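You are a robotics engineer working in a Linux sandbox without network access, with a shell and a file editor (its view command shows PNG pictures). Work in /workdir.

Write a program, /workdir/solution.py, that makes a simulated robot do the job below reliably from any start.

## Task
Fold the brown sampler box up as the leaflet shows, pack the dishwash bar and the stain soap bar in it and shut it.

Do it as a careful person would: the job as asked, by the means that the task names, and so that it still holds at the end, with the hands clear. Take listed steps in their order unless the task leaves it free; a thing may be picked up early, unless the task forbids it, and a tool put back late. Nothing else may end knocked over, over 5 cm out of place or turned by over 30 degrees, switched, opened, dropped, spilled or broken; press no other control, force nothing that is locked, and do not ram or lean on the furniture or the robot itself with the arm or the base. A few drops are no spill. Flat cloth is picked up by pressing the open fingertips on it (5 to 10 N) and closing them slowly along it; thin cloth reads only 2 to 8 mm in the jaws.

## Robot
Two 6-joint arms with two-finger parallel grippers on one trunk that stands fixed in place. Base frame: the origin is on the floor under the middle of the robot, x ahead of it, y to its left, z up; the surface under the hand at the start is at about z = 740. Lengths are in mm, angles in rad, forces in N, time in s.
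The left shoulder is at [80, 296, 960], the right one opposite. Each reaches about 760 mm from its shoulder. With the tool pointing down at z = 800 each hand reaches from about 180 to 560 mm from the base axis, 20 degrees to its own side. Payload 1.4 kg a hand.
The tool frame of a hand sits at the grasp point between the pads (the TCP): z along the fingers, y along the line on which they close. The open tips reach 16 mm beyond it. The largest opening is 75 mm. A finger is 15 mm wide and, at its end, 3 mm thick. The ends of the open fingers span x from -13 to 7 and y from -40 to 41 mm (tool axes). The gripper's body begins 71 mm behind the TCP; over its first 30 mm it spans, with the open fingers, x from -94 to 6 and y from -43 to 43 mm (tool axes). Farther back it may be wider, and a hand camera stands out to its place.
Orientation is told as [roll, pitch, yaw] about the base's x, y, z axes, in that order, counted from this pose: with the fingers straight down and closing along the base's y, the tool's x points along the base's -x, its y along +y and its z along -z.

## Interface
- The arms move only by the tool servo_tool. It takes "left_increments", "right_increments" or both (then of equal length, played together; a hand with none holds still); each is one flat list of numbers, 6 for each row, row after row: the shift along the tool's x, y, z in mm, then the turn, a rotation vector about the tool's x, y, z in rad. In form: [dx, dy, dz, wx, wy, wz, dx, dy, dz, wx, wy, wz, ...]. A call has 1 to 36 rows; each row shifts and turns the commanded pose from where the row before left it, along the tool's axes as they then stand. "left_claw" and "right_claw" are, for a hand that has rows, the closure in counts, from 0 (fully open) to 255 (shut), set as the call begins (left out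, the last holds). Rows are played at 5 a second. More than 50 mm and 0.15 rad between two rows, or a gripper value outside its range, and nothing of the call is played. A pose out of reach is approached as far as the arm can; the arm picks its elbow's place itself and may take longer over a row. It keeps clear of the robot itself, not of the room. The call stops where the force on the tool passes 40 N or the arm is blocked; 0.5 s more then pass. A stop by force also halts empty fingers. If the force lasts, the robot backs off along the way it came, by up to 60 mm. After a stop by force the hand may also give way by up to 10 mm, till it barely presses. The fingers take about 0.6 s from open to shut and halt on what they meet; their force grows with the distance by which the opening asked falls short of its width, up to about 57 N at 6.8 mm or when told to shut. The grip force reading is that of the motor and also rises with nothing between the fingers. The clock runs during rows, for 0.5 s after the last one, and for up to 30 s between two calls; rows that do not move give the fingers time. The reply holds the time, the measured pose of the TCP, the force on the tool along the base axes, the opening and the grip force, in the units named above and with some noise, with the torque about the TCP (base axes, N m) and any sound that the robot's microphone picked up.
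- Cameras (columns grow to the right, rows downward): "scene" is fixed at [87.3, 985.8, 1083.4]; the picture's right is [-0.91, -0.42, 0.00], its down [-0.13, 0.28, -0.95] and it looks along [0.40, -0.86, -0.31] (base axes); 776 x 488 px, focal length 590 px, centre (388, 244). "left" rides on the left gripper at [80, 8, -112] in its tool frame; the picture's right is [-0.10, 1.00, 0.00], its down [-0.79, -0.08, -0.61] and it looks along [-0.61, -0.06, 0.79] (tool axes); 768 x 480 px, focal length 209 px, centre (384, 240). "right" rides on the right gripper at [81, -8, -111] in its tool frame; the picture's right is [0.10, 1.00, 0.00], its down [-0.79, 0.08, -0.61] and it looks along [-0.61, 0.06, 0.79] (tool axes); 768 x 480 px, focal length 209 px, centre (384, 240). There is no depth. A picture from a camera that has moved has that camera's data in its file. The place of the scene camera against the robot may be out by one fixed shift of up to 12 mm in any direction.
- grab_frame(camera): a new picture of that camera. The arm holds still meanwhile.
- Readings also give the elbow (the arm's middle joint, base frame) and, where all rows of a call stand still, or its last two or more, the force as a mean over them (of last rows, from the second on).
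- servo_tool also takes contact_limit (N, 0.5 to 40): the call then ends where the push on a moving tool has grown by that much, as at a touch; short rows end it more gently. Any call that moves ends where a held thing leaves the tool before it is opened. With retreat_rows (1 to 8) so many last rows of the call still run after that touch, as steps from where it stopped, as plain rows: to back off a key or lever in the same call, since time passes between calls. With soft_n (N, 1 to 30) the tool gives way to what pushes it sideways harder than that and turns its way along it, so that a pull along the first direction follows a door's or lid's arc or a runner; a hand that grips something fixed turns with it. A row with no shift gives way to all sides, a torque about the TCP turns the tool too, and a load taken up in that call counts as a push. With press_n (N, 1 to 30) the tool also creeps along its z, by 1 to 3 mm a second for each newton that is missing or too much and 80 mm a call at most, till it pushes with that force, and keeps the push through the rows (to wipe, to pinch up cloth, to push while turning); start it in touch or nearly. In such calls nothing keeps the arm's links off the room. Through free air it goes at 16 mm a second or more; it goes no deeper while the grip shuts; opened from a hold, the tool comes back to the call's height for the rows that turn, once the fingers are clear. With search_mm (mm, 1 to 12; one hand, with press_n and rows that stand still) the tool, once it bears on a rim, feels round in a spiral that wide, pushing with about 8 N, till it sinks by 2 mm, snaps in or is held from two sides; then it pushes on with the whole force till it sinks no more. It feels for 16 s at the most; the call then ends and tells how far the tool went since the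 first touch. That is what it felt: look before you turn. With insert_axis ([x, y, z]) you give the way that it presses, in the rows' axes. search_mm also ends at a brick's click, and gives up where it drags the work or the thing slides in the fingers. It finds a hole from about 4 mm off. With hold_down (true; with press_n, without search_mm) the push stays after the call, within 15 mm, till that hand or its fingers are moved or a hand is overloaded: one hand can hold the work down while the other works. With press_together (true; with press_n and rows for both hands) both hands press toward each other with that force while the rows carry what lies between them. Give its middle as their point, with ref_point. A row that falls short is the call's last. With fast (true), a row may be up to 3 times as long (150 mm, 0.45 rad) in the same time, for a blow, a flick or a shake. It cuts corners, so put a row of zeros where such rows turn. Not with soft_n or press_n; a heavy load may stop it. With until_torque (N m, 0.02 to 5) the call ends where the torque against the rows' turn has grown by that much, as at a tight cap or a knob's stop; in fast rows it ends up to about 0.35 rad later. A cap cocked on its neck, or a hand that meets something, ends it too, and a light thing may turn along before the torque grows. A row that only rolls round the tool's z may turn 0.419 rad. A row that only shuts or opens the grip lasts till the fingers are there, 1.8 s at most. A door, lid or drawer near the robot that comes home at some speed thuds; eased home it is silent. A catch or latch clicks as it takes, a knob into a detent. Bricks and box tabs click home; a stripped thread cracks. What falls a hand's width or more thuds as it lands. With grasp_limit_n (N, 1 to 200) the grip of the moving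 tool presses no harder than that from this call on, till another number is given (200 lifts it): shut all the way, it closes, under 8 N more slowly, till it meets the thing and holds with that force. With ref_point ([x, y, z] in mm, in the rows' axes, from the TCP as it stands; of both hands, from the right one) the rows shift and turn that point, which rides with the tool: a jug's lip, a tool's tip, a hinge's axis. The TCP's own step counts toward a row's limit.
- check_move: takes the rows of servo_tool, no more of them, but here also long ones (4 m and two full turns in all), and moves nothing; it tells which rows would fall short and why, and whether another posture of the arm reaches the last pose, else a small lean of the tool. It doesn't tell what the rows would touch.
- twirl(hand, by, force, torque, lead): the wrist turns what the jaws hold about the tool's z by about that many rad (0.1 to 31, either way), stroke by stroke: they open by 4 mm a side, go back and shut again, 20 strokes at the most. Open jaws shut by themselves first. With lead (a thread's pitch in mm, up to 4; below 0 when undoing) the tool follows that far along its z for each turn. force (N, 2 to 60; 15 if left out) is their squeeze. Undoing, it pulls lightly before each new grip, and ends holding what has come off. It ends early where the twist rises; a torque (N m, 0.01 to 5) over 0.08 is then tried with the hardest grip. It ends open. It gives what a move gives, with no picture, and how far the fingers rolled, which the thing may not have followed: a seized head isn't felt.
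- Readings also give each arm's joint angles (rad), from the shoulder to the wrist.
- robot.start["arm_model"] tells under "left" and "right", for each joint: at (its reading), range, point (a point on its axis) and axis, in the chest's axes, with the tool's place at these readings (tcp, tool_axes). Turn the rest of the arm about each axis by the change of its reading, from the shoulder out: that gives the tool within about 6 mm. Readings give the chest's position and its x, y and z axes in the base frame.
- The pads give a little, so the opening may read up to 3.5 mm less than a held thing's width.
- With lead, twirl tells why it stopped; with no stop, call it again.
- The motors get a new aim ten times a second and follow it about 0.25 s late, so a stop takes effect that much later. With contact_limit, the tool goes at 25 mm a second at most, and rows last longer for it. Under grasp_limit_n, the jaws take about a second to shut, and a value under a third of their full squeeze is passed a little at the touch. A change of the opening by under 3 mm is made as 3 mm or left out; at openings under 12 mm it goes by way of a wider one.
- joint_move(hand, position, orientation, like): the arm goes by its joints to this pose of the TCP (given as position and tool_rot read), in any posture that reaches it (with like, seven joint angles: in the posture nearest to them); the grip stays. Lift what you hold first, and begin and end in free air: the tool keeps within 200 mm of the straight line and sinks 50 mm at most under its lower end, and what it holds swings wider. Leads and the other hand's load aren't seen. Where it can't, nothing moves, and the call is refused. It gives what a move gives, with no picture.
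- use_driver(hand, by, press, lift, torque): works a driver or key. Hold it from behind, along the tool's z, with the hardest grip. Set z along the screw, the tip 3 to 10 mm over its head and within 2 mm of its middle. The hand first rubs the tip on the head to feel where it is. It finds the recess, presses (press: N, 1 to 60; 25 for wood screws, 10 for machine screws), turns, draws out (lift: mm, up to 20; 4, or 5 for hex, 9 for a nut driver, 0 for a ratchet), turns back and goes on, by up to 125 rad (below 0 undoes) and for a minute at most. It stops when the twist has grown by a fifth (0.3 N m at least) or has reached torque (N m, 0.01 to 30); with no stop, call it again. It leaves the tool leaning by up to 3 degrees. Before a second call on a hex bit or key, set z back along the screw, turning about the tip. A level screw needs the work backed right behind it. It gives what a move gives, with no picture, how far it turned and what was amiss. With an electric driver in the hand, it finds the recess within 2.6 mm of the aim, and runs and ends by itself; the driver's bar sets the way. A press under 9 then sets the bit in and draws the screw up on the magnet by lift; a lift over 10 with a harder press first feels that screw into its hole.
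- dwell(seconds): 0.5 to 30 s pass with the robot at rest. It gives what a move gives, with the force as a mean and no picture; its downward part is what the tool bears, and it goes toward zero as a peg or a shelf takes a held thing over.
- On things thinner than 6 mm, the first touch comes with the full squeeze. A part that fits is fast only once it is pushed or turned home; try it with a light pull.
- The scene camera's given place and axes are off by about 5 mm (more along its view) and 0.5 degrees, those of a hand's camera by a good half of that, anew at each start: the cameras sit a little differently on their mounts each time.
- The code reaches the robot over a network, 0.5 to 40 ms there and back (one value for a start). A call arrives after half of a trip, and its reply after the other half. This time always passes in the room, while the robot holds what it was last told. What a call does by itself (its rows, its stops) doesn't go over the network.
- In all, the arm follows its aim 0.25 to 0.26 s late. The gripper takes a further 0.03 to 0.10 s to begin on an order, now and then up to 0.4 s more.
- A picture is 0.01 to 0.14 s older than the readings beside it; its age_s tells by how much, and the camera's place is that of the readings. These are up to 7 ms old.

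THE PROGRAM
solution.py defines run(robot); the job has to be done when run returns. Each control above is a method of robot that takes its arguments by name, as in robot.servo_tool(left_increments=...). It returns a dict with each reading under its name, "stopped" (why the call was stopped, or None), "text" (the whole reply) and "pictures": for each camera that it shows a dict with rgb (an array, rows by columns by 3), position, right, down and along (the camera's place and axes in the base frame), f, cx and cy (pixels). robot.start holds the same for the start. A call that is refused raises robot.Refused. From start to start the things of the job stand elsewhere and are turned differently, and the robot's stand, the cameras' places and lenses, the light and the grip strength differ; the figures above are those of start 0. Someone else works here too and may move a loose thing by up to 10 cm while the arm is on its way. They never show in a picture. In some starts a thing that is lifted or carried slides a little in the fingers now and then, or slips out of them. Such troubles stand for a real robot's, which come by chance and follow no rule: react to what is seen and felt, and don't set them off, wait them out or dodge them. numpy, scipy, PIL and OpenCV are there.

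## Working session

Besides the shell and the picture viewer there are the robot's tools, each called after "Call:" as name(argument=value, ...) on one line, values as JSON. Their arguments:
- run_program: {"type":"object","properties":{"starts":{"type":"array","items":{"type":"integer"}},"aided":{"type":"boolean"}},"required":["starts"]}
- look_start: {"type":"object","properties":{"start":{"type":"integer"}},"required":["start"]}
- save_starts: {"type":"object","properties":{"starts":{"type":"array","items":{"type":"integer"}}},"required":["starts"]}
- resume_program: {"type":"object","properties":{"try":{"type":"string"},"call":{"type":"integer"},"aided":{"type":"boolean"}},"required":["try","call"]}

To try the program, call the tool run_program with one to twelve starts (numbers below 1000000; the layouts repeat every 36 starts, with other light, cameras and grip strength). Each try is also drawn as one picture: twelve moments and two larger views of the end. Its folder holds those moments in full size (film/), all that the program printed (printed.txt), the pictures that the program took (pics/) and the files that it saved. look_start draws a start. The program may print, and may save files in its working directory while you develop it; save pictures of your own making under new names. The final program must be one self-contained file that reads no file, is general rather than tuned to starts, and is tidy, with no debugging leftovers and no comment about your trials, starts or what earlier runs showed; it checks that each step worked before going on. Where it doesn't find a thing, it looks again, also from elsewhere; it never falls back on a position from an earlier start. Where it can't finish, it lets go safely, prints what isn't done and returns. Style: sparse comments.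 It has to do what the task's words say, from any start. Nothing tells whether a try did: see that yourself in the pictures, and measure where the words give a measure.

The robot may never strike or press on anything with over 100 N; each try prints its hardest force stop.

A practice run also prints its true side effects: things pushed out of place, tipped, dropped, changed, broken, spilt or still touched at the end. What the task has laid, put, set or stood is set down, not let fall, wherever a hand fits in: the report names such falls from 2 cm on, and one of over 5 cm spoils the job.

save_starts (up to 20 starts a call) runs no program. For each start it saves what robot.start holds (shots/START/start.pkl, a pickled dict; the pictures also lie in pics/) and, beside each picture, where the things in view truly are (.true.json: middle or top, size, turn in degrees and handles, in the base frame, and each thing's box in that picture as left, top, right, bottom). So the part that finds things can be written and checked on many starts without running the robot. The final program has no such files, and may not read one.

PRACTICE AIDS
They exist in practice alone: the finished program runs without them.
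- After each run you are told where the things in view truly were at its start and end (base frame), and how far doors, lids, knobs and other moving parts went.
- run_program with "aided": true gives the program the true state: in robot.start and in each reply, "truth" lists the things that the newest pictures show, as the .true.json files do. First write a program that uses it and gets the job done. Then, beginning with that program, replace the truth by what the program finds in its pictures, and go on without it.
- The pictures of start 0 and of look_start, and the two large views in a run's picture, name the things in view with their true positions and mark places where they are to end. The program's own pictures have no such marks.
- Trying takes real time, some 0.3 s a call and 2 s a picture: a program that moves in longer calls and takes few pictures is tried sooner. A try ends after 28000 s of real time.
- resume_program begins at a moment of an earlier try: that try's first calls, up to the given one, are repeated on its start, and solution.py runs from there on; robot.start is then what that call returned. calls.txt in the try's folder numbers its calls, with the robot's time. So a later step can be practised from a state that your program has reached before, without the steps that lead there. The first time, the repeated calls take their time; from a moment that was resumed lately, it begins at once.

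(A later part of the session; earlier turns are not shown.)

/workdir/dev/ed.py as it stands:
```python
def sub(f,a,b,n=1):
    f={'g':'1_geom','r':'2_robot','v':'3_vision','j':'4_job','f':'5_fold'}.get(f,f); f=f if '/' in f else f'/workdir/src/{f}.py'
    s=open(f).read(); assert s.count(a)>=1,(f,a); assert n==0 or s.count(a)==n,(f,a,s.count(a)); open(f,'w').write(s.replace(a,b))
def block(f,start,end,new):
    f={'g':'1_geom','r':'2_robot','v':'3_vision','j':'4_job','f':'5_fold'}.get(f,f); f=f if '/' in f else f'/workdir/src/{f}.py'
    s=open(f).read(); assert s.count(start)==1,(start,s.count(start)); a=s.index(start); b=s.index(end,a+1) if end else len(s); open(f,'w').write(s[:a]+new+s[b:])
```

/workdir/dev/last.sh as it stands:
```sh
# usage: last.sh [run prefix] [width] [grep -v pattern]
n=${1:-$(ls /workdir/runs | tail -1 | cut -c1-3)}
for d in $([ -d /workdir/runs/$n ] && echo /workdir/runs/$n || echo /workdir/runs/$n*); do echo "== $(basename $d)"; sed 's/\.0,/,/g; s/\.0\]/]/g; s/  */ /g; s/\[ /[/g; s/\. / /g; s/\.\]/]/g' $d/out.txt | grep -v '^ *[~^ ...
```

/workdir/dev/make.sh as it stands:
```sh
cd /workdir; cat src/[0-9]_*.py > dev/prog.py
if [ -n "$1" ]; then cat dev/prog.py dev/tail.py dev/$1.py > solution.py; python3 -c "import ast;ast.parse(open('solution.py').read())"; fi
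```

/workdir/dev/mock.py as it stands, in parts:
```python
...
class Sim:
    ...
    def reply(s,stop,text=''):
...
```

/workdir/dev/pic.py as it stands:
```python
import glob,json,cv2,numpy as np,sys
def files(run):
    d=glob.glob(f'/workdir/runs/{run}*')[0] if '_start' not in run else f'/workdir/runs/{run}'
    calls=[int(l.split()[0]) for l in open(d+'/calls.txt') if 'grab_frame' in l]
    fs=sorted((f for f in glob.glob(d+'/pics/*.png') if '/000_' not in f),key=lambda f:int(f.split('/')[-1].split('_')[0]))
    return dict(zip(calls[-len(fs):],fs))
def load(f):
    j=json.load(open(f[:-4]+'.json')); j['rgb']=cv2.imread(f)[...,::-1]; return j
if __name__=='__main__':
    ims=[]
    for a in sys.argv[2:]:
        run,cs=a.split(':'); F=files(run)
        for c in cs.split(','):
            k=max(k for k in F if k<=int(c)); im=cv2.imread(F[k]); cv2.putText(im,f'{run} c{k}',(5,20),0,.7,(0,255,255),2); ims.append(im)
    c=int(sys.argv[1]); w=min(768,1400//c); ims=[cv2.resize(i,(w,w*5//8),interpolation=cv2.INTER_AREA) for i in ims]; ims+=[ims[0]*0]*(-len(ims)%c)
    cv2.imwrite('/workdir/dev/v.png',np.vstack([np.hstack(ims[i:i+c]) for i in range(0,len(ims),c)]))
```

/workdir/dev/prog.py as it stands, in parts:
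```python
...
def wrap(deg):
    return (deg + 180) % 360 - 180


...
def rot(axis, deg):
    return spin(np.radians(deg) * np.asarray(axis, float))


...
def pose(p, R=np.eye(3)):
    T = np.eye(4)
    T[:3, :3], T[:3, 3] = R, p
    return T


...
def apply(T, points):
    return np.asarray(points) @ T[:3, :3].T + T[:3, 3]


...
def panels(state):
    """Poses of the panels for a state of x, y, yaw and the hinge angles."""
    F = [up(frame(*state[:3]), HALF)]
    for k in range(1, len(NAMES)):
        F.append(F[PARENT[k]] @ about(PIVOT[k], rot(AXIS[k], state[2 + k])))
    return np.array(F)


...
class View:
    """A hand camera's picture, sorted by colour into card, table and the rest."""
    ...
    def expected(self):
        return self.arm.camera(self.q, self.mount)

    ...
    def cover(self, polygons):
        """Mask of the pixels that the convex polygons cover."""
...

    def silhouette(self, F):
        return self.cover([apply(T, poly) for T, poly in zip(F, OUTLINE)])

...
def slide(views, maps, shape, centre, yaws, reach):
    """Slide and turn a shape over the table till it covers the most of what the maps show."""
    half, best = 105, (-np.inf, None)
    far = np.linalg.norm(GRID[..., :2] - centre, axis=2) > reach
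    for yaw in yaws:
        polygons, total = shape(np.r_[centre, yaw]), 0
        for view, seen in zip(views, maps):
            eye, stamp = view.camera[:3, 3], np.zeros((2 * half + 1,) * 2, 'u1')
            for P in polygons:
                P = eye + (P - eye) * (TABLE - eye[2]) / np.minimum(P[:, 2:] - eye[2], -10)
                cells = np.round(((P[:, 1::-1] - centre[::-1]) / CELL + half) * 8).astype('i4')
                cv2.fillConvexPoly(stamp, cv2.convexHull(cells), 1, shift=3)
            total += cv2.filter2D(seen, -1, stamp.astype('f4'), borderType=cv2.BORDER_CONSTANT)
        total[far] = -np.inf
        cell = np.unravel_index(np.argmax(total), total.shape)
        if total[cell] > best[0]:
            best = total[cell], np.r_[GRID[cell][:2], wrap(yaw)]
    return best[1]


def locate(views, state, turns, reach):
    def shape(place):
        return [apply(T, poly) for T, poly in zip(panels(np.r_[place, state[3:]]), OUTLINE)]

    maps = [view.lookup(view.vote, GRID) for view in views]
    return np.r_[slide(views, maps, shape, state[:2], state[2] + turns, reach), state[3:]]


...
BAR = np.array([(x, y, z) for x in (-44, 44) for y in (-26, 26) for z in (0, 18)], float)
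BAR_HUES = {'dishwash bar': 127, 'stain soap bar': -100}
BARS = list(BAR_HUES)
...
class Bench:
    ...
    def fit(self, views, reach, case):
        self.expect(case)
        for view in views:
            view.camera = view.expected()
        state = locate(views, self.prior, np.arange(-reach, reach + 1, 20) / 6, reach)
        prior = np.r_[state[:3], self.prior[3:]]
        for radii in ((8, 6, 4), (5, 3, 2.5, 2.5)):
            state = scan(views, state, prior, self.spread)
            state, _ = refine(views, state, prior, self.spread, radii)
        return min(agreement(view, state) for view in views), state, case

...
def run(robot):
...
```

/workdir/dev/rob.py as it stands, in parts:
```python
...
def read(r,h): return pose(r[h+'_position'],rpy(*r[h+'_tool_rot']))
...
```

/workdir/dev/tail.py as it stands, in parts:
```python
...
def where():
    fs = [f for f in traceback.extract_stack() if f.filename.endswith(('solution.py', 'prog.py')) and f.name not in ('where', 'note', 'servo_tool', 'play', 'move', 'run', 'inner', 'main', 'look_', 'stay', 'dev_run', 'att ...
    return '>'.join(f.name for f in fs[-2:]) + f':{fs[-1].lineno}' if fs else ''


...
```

```bash
cd /workdir && sh dev/last.sh 088 130 | grep "^L\|pack\|END\|FAIL\|GAVE" | tail -22; sh dev/last.sh 088 130 | grep -o " q0\.[0-9]*" | tr -d '\n'
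```

```text
L68 c956 t1368 look_inside q0.35 [402 -205 75] e[-108.2 148.3 56.9] RS89(-8) LS89(+22) RB83(-3) LB83(+28) RF90(+13) LF90(-26) FW90
FAILED the box could not be made out pack:1567>look_inside:1558>look:854
L69 c967 t1387 look_inside q0.64 [411 -90 48] e[-98.7 262.7 30.5] RS89(+10) LS89(-11) RB83(+5) LB83(+36) RF90(+9) LF90(-24) FW90(-
L70 c971 t1395 look_inside q0.39 [406 -199 75] e[-103.6 154.3 56.9] RS89(-5) LS89(+24) RB83(-4) LB83(+28) RF90(+1) LF90(-21) FW90(
L71 c975 t1400 look_inside q0.36 [401 -205 74] e[-109 147.8 56.3] RS89(-8) LS89(+21) RB83(-2) LB83(+28) RF90(+14) LF90(-23) FW90(-
FAILED the box could not be made out pack:1567>look_inside:1558>look:854
L72 c986 t1418 look_inside q0.40 [407 -39 24] e[-103.2 314 6.4] RS89(+27) LS89(+4) RB83(+5) LB83(+28) RF90(+9) LF90(-24) FW90(-26)
L73 c990 t1426 look_inside q0.39 [413 -172 72] e[-97 180.7 53.8] RS89(+10) LS89(+4) RB83(-3) LB83(+28) RF90(+6) LF90(-12) FW90(-19
L74 c994 t1431 look_inside q0.35 [407 -164 70] e[-102.9 189.4 52.2] RS89(+3) LS89(+7) RB83(+9) LB83(+28) RF90(-4) LF90(-17) FW90(-
FAILED the box could not be made out pack:1567>look_inside:1558>look:854
L75 c1005 t1449 look_inside q0.39 [409 -36 22] e[-100.7 316.8 3.9] RS89(+36) LS89(-1) RB83(+5) LB83(+28) RF90(+9) LF90(-38) FW90(-
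L76 c1009 t1458 look_inside q0.39 [407 -197 75] e[-102.8 156.4 56.9] RS89(-5) LS89(+26) RB83(-4) LB83(+28) RF90(+20) LF90(-33) FW9
L77 c1013 t1462 look_inside q0.36 [403 -204 74] e[-106.7 149.2 56.7] RS89(-9) LS89(+25) RB83(-4) LB83(+28) RF90(+21) LF90(-23) FW9
FAILED the box could not be made out pack:1567>look_inside:1558>look:854
L78 c1024 t1481 look_inside q0.39 [405 -40 25] e[-104.7 313.1 7.5] RS89(+27) LS89(+0) RB83(+5) LB83(+28) RF90(+16) LF90(-24) FW90(
L79 c1028 t1489 look_inside q0.39 [408 -195 74] e[-102.1 158 56.6] RS89(-4) LS89(+24) RB83(-4) LB83(+28) RF90(+16) LF90(-23) FW90(
L80 c1032 t1494 look_inside q0.34 [416 -147 70] e[-94.2 205.6 52.4] RS89(+12) LS89(+5) RB83(+6) LB83(+28) RF90(-4) LF90(-29) FW90(
FAILED the box could not be made out pack:1567>look_inside:1558>look:854
L81 c1043 t1512 look_inside q0.45 [402 -49 32] e[-107.6 303.9 13.9] RS89(+30) LS89(-7) RB83(+5) LB83(+28) RF90(+9) LF90(-24) FW90(
L82 c1047 t1520 look_inside q0.39 [405 -200 74] e[-105.4 152.8 56.5] RS89(-5) LS89(+22) RB83(-5) LB83(+28) RF90(+7) LF90(-23) FW90
L83 c1051 t1525 look_inside q0.35 [412 -166 69] e[-98.5 186.9 51.4] RS89(-2) LS89(+8) RB83(+2) LB83(+28) RF90(-1) LF90(-15) FW90(-
GAVE UP the box could not be made out
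 q0.99 q0.99 q0.99 q0.99 q0.99 q0.99 q0.98 q0.98 q0.98 q0.98 q0.96 q0.98 q0.99 q0.99 q0.95 q0.95 q0.95 q0.96 q0.99 q0.99 q0.99 q0.95 q0.94 q0.94 q0.98 q0.98 q0.98 q0.99 q0.99 q0.98 q0.98 q0.98 q0.99 q0.99 q0.98 q0.99 q0.98 q0.98 q0.99 q0.99 q0.99 q0.98 q0.99 q0.99 q0.99 q0.98 q0.95 q0.95 q0.88 q0.83 q0.75 q0.87 q0.63 q0.82 q0.84 q0.64 q0.91 q0.74 q0.90 q0.74 q0.90 q0.41 q0.37 q0.35 q0.64 q0.39 q0.36 q0.40 q0.39 q0.35 q0.39 q0.39 q0.36 q0.39 q0.39 q0.34 q0.45 q0.39 q0.35
```

```bash
cd /workdir && sh dev/last.sh 088 230 | grep -A32 "MARK fold_lid" | grep -v "slip\| F " | head -30; python3 - <<'EOF'
import pickle,glob,re
# quality of look_inside fits in all harness runs
import collections
qs=[]
for f in sorted(glob.glob('/workdir/runs/0[5-8]*/out.txt')):
    q=[float(m[1]) for m in re.finditer(r'look_inside q(\S+)',open(f).read())]
    s=[float(m[1]) for m in re.finditer(r' shut q(\S+)',open(f).read())]
    if q: qs.append((f.split('/')[3][:3]+':'+f.split('start')[1].split('/')[0],q[:4],s[:3]))
for x in sorted(qs,key=lambda x:min(x[1]))[:12]: print(x)
print(len(qs))
EOF
```

```text
MARK fold_lid c697 t998 pics122 real699 cpu35 mem187
L52 c702 t1004 look_inside q0.95 [366 31 0] e[-1.2 -1.1 0.3] 
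bar dish [404 -256 142] err [5.3 -2.6 0.2] c 706
bar stai [476 -368 52] err [4.7 0.5 4.2] c 710
pack [404 -256 142] 34 True
L53 c725 t1039 look_inside q0.88 [365 31 0] e[-1.6 -0.9 0.3] RS89(+7) LF90(+8) TOP87(-6)
bar stai [476 -368 52] err [4.7 0.5 4.2] c 729
pack [476 -368 52] -34 True
L54 c744 t1071 look_inside q0.83 [363 30 0] e[-4.1 -1.7 -0.1] RS89(+13) FW90(-5) TOP87(-6) BK32(-5) RW94(+9)
L55 c748 t1076 look_inside q0.75 [366 99 -1] e[-0.7 66.8 -0.8] RS89(+6)
L56 c752 t1080 look_inside q0.87 [368 116 -3] e[1.5 83.5 -2.3] RS89(+15) LS89(-0) RB90(-2) LB90(+7) RF90(+0) LF90(+6) FW90(-6) TOP87(-3) IN92(+4) BK32(-6) LID-0(-19) RW94(-15) LW88(-5) FL80(+8)
pack [404 32 90] 34 False
L57 c768 t1106 look_inside q0.63 [380 60 5] e[5 27.3 5.6] RS91(+7) LS89(+9) LB90(+7) LF90(+8) FW90(-6) BK30(-6) LID-1(-21) RW94(-14) FL80(+8)
L58 c772 t1112 look_inside q0.82 [377 156 -3] e[2.3 124.2 -3.2] RS91(+11) LB90(+9) LF90(+7) FW90(-6) BK30(-5) LID-1(-18) RW94(-20) LW88(-12) FL80(+8)
L59 c776 t1115 look_inside q0.84 [384 167 -7] e[9.5 134.7 -6.5] RS91(+20) LS89(-6) RB88(+0) LB90(+21) RF90(+9) LF90(-24) FW90(-35) TOP87(-2) IN92(+4) BK30(-2) LID-1(-27) RW94(-22) LW88(-22) FL80(+25)
bar dish [408 24 90] err [3 1.3 0.2] c 780
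bar stai [336 28 90] err [2.1 1.3 1.2] c 784
bar dish [448 -252 86] err [5.3 -2.2 3.2] c 795
bar stai [376 -236 88] err [3.5 0.8 5.2] c 799
bar dish [464 -356 84] err [7 -3.4 2.2] c 810
bar stai [392 -336 82] err [5.2 -2.4 1.2] c 814
bar dish [464 -356 84] err [7 -3.4 2.2] c 825
bar stai [392 -336 82] err [5.2 -2.4 1.2] c 829
bar dish [464 -356 82] err [6.9 -2.4 0.2] c 840
bar stai [392 -336 82] err [5.2 -2.4 1.2] c 844
bar dish [464 -356 82] err [6.9 -2.4 0.2] c 855
bar stai [392 -336 84] err [5.2 -1.4 3.2] c 859
pack [464 -356 82] 34 True
L60 c881 t1245 look_inside q0.64 [383 111 3] e[-65 130.3 -30.7] RS89(+27) LS89(-10) LB83(+29) RF90(+9) LF90(-23) FW90(-35) BK0(+29) LID-0(-28) LW88(-22) FL80(+25)
L61 c885 t1251 look_inside q0.91 [448 -14 35] e[0.3 5.4 0.9] RS89(+36) LS89(-10) LB83(+28) RF90(+6) LF90(-25) FW90(-35) BK0(+12) LID-0(-15) RW76(+6) LW88(-19) FL80(+11)
('088:273', [0.95, 0.88, 0.83, 0.75], [])
('065:94', [0.95, 0.8, 0.94, 0.9], [0.95, 0.95])
('063:55', [0.94, 0.94, 0.86], [0.93, 0.96])
('065:104', [0.92, 0.9, 0.87], [0.94, 0.96])
('064:58', [0.95, 0.9, 0.89], [0.97, 0.95])
('065:103', [0.94, 0.9, 0.89], [0.96, 0.96])
('079:130', [0.93, 0.89, 0.89], [0.97, 0.96])
('057:17', [0.94, 0.91, 0.9], [0.97, 0.96])
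('058:45', [0.93, 0.93, 0.9], [0.94, 0.95])
('063:57', [0.95, 0.91, 0.9], [0.95, 0.96])
('064:67', [0.91, 0.92, 0.9], [0.96, 0.92])
('065:69', [0.92, 0.91, 0.9], [0.94, 0.95])
55
```

```bash
cd /workdir && cat > dev/refit.py <<'EOF'
import sys, pickle, types, numpy as np, cv2
sys.path.insert(0, '/workdir/dev')
import pic
src = open('/workdir/dev/prog.py').read()
mod = types.ModuleType('solution'); exec(src, mod.__dict__); sys.modules['solution'] = mod
class U(pickle.Unpickler):
    def find_class(s, m, n):
        return getattr(mod, n) if hasattr(mod, n) and not m.startswith(('numpy', 'collections', 'builtins')) else super().find_class(m, n)
def load(run, mark='end'):
    job = U(open(f'/workdir/runs/{run}/mark_{mark}.pkl', 'rb')).load()[3]
    return job, pickle.load(open(f'/workdir/runs/{run}/log.pkl', 'rb')), pic.files(run)
def views(job, entry, files):
    out = []
    for v in entry['views']:
        arm = getattr(job, v['arm']); arm.errors = v['errors']
        q = np.zeros(7); q[mod.JOINTS] = v['q']; job.rig.reply[arm.name + '_joint angles'] = q
        out.append(mod.View(arm, pic.load(files[v['call']])))
    return out
if __name__ == '__main__':
    job, log, files = load('088_start273')
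    ims = []
    for k in (54, 55):
        for v, e in zip(views(job, log[k], files), log[k]['views']):
            im = np.dstack([v.table * 255, v.table * 120, v.card * 255]).astype('u1')
            m = v.silhouette(mod.panels(log[k]['truth']))
            cv2.drawContours(im, cv2.findContours(m, 0, 1)[0], -1, (255, 255, 255))
            ims.append(np.hstack([cv2.imread(files[e['call']]), im])[::1])
    cv2.imwrite('/workdir/dev/v.png', cv2.resize(np.vstack(ims), None, fx=.6, fy=.6, interpolation=cv2.INTER_AREA))
EOF
python3 dev/refit.py
```

```text
(no output)
```

View /workdir/dev/v.png

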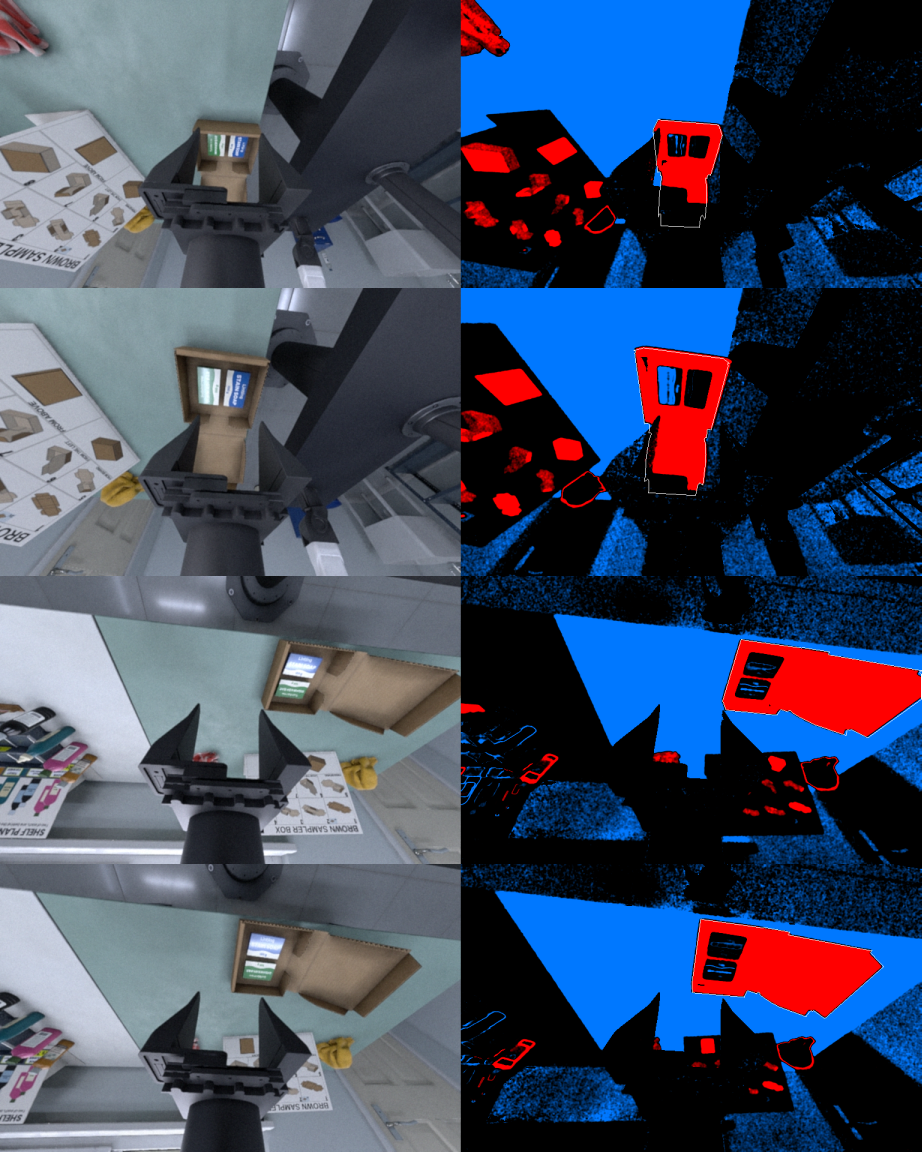

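```bash
cd /workdir && cp dev/prog.py dev/prog_old.py && python3 - <<'EOF'
import sys; sys.path.insert(0,'dev')
from ed import sub
sub('src/3_vision.py', "half, best = 105, (-np.inf, None)", "half, best = 215, (-np.inf, None)")
sub('src/3_vision.py', """    def silhouette(self, F):
""", """    def overlook(self, polygons):
        \"\"\"What is seen there is not the table, whatever its colour.\"\"\"
        clear = 1 - cv2.dilate(self.cover(polygons), np.ones((9, 9)))
        self.table, self.vote = self.table * clear, np.where(clear, self.vote, 1).astype('f4')

    def silhouette(self, F):
""")
sub('src/4_job.py', """            view.camera = view.expected()
        state = locate(views, self.prior""", """            view.camera = view.expected()
            view.overlook([apply(self.B @ pose(u * U, rot(Z, 90)), BAR_TOP) for u in self.packed.values()])
        state = locate(views, self.prior""")
sub('src/3_vision.py', """BAR_HUES =""", """BAR_TOP = BAR[[1, 3, 7, 5]]
BAR_HUES =""")
EOF
sh dev/make.sh; cat > dev/regress.py <<'EOF'
import sys, glob, time; sys.path.insert(0, '/workdir/dev')
from refit import *
from multiprocessing import Pool
cv2.setNumThreads(1)
def one(run):
    job, log, files = load(run); out = []; seen = 0
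    for k, e in enumerate(log):
        w = e['where'].split(':')[0].split('>')[-1]
        if e['truth'] is None or (ONLY and w not in ONLY) or (run.startswith('088') and k > 56): continue
        seen += w == 'look_inside'
        job.packed = dict(list({'a': 34, 'b': -34}.items())[:max(0, seen - 1)])
        job.state, job.prior, job.spread = e['prior'].copy(), e['prior'].copy(), e['spread'].copy()
        t = time.process_time(); q, s, _ = job.fit(views(job, e, files), e['reach'], {})
        d0, d1 = e['state'] - e['truth'], s - e['truth']
        for d in (d0, d1): d[2] = mod.wrap(d[2])
        out.append((run, k, w, e['quality'], q, d0, d1, e['spread'], time.process_time() - t))
    return out
ONLY = sys.argv[2].split(',') if len(sys.argv) > 2 else None
runs = [r.split('/')[-1] for p in sys.argv[1].split(',') for r in sorted(glob.glob(f'/workdir/runs/{p}*'))]
with Pool(8) as p: R = sum(p.map(one, runs), [])
np.set_printoptions(precision=1, suppress=True, linewidth=200)
for w in sorted({r[2] for r in R}):
    X = [r for r in R if r[2] == w]
    f = lambda i: (round(min(r[i - 2] for r in X), 2), np.round([np.mean([np.linalg.norm(r[i][:2]) for r in X]), max(np.linalg.norm(r[i][:2]) for r in X), np.mean([abs(r[i][3:]).max() for r in X])], 1).tolist())
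    print(w, len(X), 'old', f(5), 'new', f(6), 'sec', round(np.mean([r[8] for r in X]), 2))
for r in R:
    if np.linalg.norm(r[5][:2] - r[6][:2]) > 3 or r[4] < .86 <= r[3] or (r[0].startswith('088') and r[1] > 51): print(r[:3], round(r[3], 2), round(r[4], 2), r[5][:3], r[6][:3], abs(r[5][3:]).max().round(), abs(r[6][3:]).max().round())
EOF
nproc; timeout 560 python3 dev/regress.py 088,079,065 look_inside,shut
```

```text
2
look_inside 55 old (np.float32(0.75), [4.9, 83.5, 8.9]) new (np.float32(0.91), [2.1, 9.5, 9.0]) sec 0.35
shut 48 old (np.float32(0.54), [4.7, 62.1, 9.5]) new (np.float32(0.28), [15.9, 68.6, 16.1]) sec 0.47
('088_start273', 52, 'look_inside') 0.95 0.95 [-1.2 -1.1  0.3] [-1.2 -1.1  0.3] 4.0 4.0
('088_start273', 53, 'look_inside') 0.88 0.94 [-1.6 -0.9  0.3] [-1.6 -0.9  0.3] 8.0 8.0
('088_start273', 54, 'look_inside') 0.83 0.93 [-4.1 -1.7 -0.1] [-3.2 -1.5  0.1] 13.0 9.0
('088_start273', 55, 'look_inside') 0.75 0.95 [-0.7 66.8 -0.8] [-0.7 -0.8 -0.2] 6.0 14.0
('088_start273', 56, 'look_inside') 0.87 0.96 [ 1.5 83.5 -2.3] [ 0.7 -1.2  0. ] 19.0 15.0
('079_start109', 59, 'shut') 0.61 0.96 [ -2.8 -45.1   0.3] [-2.2 -2.4  0.2] 13.0 10.0
('079_start112', 61, 'shut') 0.95 0.76 [-1.3 -2.9  0. ] [-57.8  -4.6   2.7] 10.0 39.0
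('079_start118', 63, 'shut') 0.95 0.79 [-0.5 -2.7 -0.5] [-58.1  -6.   -0.3] 10.0 39.0
('079_start121', 61, 'shut') 0.95 0.64 [-2.5 -2.5 -0.7] [-2.1 43.3 -1. ] 9.0 12.0
('079_start124', 58, 'shut') 0.93 0.28 [-1.1 -4.1 -0.5] [-50.8  46.   -2.3] 13.0 48.0
('079_start127', 61, 'shut') 0.93 0.84 [-1.6 -6.5 -0.1] [-52.2  -5.8   0.2] 14.0 43.0
('079_start130', 61, 'shut') 0.96 0.76 [-2.6 -4.5 -0.3] [-57.3  -3.2  -0.2] 24.0 54.0
('065_start103', 61, 'shut') 0.95 0.66 [-1.3 -3.5 -0.3] [-57.4  36.7   8.2] 10.0 55.0
('065_start104', 58, 'shut') 0.96 0.28 [-1.  -2.3 -0.3] [-51.3  35.7   7.3] 10.0 48.0
('065_start70', 53, 'shut') 0.54 0.96 [ -1.2 -62.1   1. ] [-0.5 -4.   0.8] 12.0 10.0
('065_start77', 61, 'shut') 0.96 0.3 [-2.3 -2.9 -0.4] [-56.9  36.6   5. ] 10.0 48.0
('065_start85', 58, 'shut') 0.93 0.64 [-2.4 -2.2 -0.7] [-2.7 35.2 -1. ] 17.0 12.0
('065_start91', 66, 'shut') 0.96 0.82 [-2.7 -2.   0.4] [-56.   -1.2   0.7] 10.0 38.0
('065_start94', 55, 'look_inside') 0.8 0.93 [ 6.1 15.4  1.1] [6.1 7.2 0.6] 5.0 11.0
('065_start94', 60, 'shut') 0.95 0.77 [-2.4 -3.7  0.2] [-58.5  -5.9   0.4] 9.0 39.0
```

```bash
cd /workdir && sed -i 's/half, best = 215/half, best = 105/' src/3_vision.py && sh dev/make.sh && timeout 560 python3 dev/regress.py 088,079,065 look_inside,shut; sh dev/last.sh 079_start112 200 | grep "shut q"
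```

```text
look_inside 55 old (np.float32(0.75), [4.9, 83.5, 8.9]) new (np.float32(0.85), [2.2, 16.6, 9.1]) sec 0.29
shut 48 old (np.float32(0.54), [4.7, 62.1, 9.5]) new (np.float32(0.54), [4.7, 62.1, 9.5]) sec 0.43
('088_start273', 52, 'look_inside') 0.95 0.95 [-1.2 -1.1  0.3] [-1.2 -1.1  0.3] 4.0 4.0
('088_start273', 53, 'look_inside') 0.88 0.94 [-1.6 -0.9  0.3] [-1.6 -0.9  0.3] 8.0 8.0
('088_start273', 54, 'look_inside') 0.83 0.89 [-4.1 -1.7 -0.1] [-4.1 -1.7 -0.1] 13.0 13.0
('088_start273', 55, 'look_inside') 0.75 0.95 [-0.7 66.8 -0.8] [-0.7 -0.8 -0.2] 6.0 14.0
('088_start273', 56, 'look_inside') 0.87 0.96 [ 1.5 83.5 -2.3] [ 0.7 -0.9  0. ] 19.0 22.0
L59 c766 t1104 shut q0.97 [360 37 0] e[0.4 0.7 -0.2] RF90(+11) IN90(+6)
L60 c791 t1142 shut q0.96 [358 36 1] e[-1.1 -1.9 0 ] IN90(+6) BK88(+0) LID93(-3) FL87(+1) /0.95
```

```bash
cd /workdir && python3 - <<'EOF'
import sys; sys.path.insert(0,'dev')
from ed import sub
sub('dev/regress.py', "        out.append((run, k, w, e['quality'], q, d0, d1, e['spread'], time.process_time() - t))\n", """        row = [run, k, w, float(e['quality']), float(q), d0, d1, e['views'][0]['call'], time.process_time() - t]
        if out and out[-1][7] == row[7]:
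            for i in (3, 4):
                if row[i] > out[-1][i]: out[-1][i], out[-1][i + 2] = row[i], row[i + 2]
        else: out.append(row)
""")
sub('dev/regress.py', "Pool(8)", "Pool(2)")
EOF
sed -i 's/half, best = 105/half, best = 215/' src/3_vision.py && sh dev/make.sh && timeout 570 python3 dev/regress.py 088,079,065
```

```text
bring 52 old (0.97, [1.3, 3.2, 2.9]) new (0.97, [1.3, 3.2, 2.9]) sec 0.3
fold_ear 241 old (0.7, [1.9, 5.2, 4.2]) new (0.7, [1.9, 5.2, 4.2]) sec 0.41
fold_ears 34 old (0.9, [1.7, 3.4, 3.3]) new (0.9, [1.7, 3.4, 3.3]) sec 0.29
fold_front 104 old (0.95, [1.3, 4.5, 5.9]) new (0.95, [1.3, 4.5, 5.9]) sec 0.36
fold_lid 17 old (0.96, [1.0, 2.9, 6.7]) new (0.96, [1.0, 2.9, 6.7]) sec 0.29
fold_lid_flap 35 old (0.97, [2.0, 3.8, 11.9]) new (0.97, [2.0, 3.8, 11.9]) sec 0.58
fold_side 92 old (0.91, [1.5, 4.0, 2.3]) new (0.91, [1.5, 4.0, 2.3]) sec 0.58
fold_wing 72 old (0.98, [1.3, 3.2, 4.4]) new (0.98, [1.3, 3.2, 4.4]) sec 0.62
look_inside 55 old (0.75, [4.9, 83.5, 8.9]) new (0.91, [2.1, 9.5, 9.0]) sec 0.34
raise_back 34 old (0.96, [2.1, 4.8, 37.7]) new (0.96, [2.1, 4.8, 37.7]) sec 0.42
shut 32 old (0.94, [1.9, 4.0, 8.5]) new (0.94, [1.9, 4.0, 8.0]) sec 0.29
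take 149 old (0.93, [1.3, 3.1, 4.0]) new (0.93, [1.3, 3.1, 4.0]) sec 0.51
['088_start273', 52, 'look_inside'] 0.95 0.95 [-1.2 -1.1  0.3] [-1.2 -1.1  0.3] 4.0 4.0
['088_start273', 53, 'look_inside'] 0.88 0.94 [-1.6 -0.9  0.3] [-1.6 -0.9  0.3] 8.0 8.0
['088_start273', 54, 'look_inside'] 0.83 0.93 [-4.1 -1.7 -0.1] [-3.2 -1.5  0.1] 13.0 9.0
['088_start273', 55, 'look_inside'] 0.75 0.95 [-0.7 66.8 -0.8] [-0.7 -0.8 -0.2] 6.0 14.0
['088_start273', 56, 'look_inside'] 0.87 0.96 [ 1.5 83.5 -2.3] [ 0.7 -1.2  0. ] 19.0 15.0
['065_start94', 55, 'look_inside'] 0.8 0.93 [ 6.1 15.4  1.1] [6.1 7.2 0.6] 5.0 11.0
```

```bash
cd /workdir && sh dev/make.sh && cp dev/prog.py solution.py && cp solution.py dev/final_089.py && diff dev/final_086.py solution.py
```

```text
519a520,524
>     def overlook(self, polygons):
>         """What is seen there is not the table, whatever its colour."""
>         clear = 1 - cv2.dilate(self.cover(polygons), np.ones((9, 9)))
>         self.table, self.vote = self.table * clear, np.where(clear, self.vote, 1).astype('f4')
> 
619c624
<     half, best = 105, (-np.inf, None)
---
>     half, best = 215, (-np.inf, None)
706a712
> BAR_TOP = BAR[[1, 3, 7, 5]]
833a840
>             view.overlook([apply(self.B @ pose(u * U, rot(Z, 90)), BAR_TOP) for u in self.packed.values()])
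```

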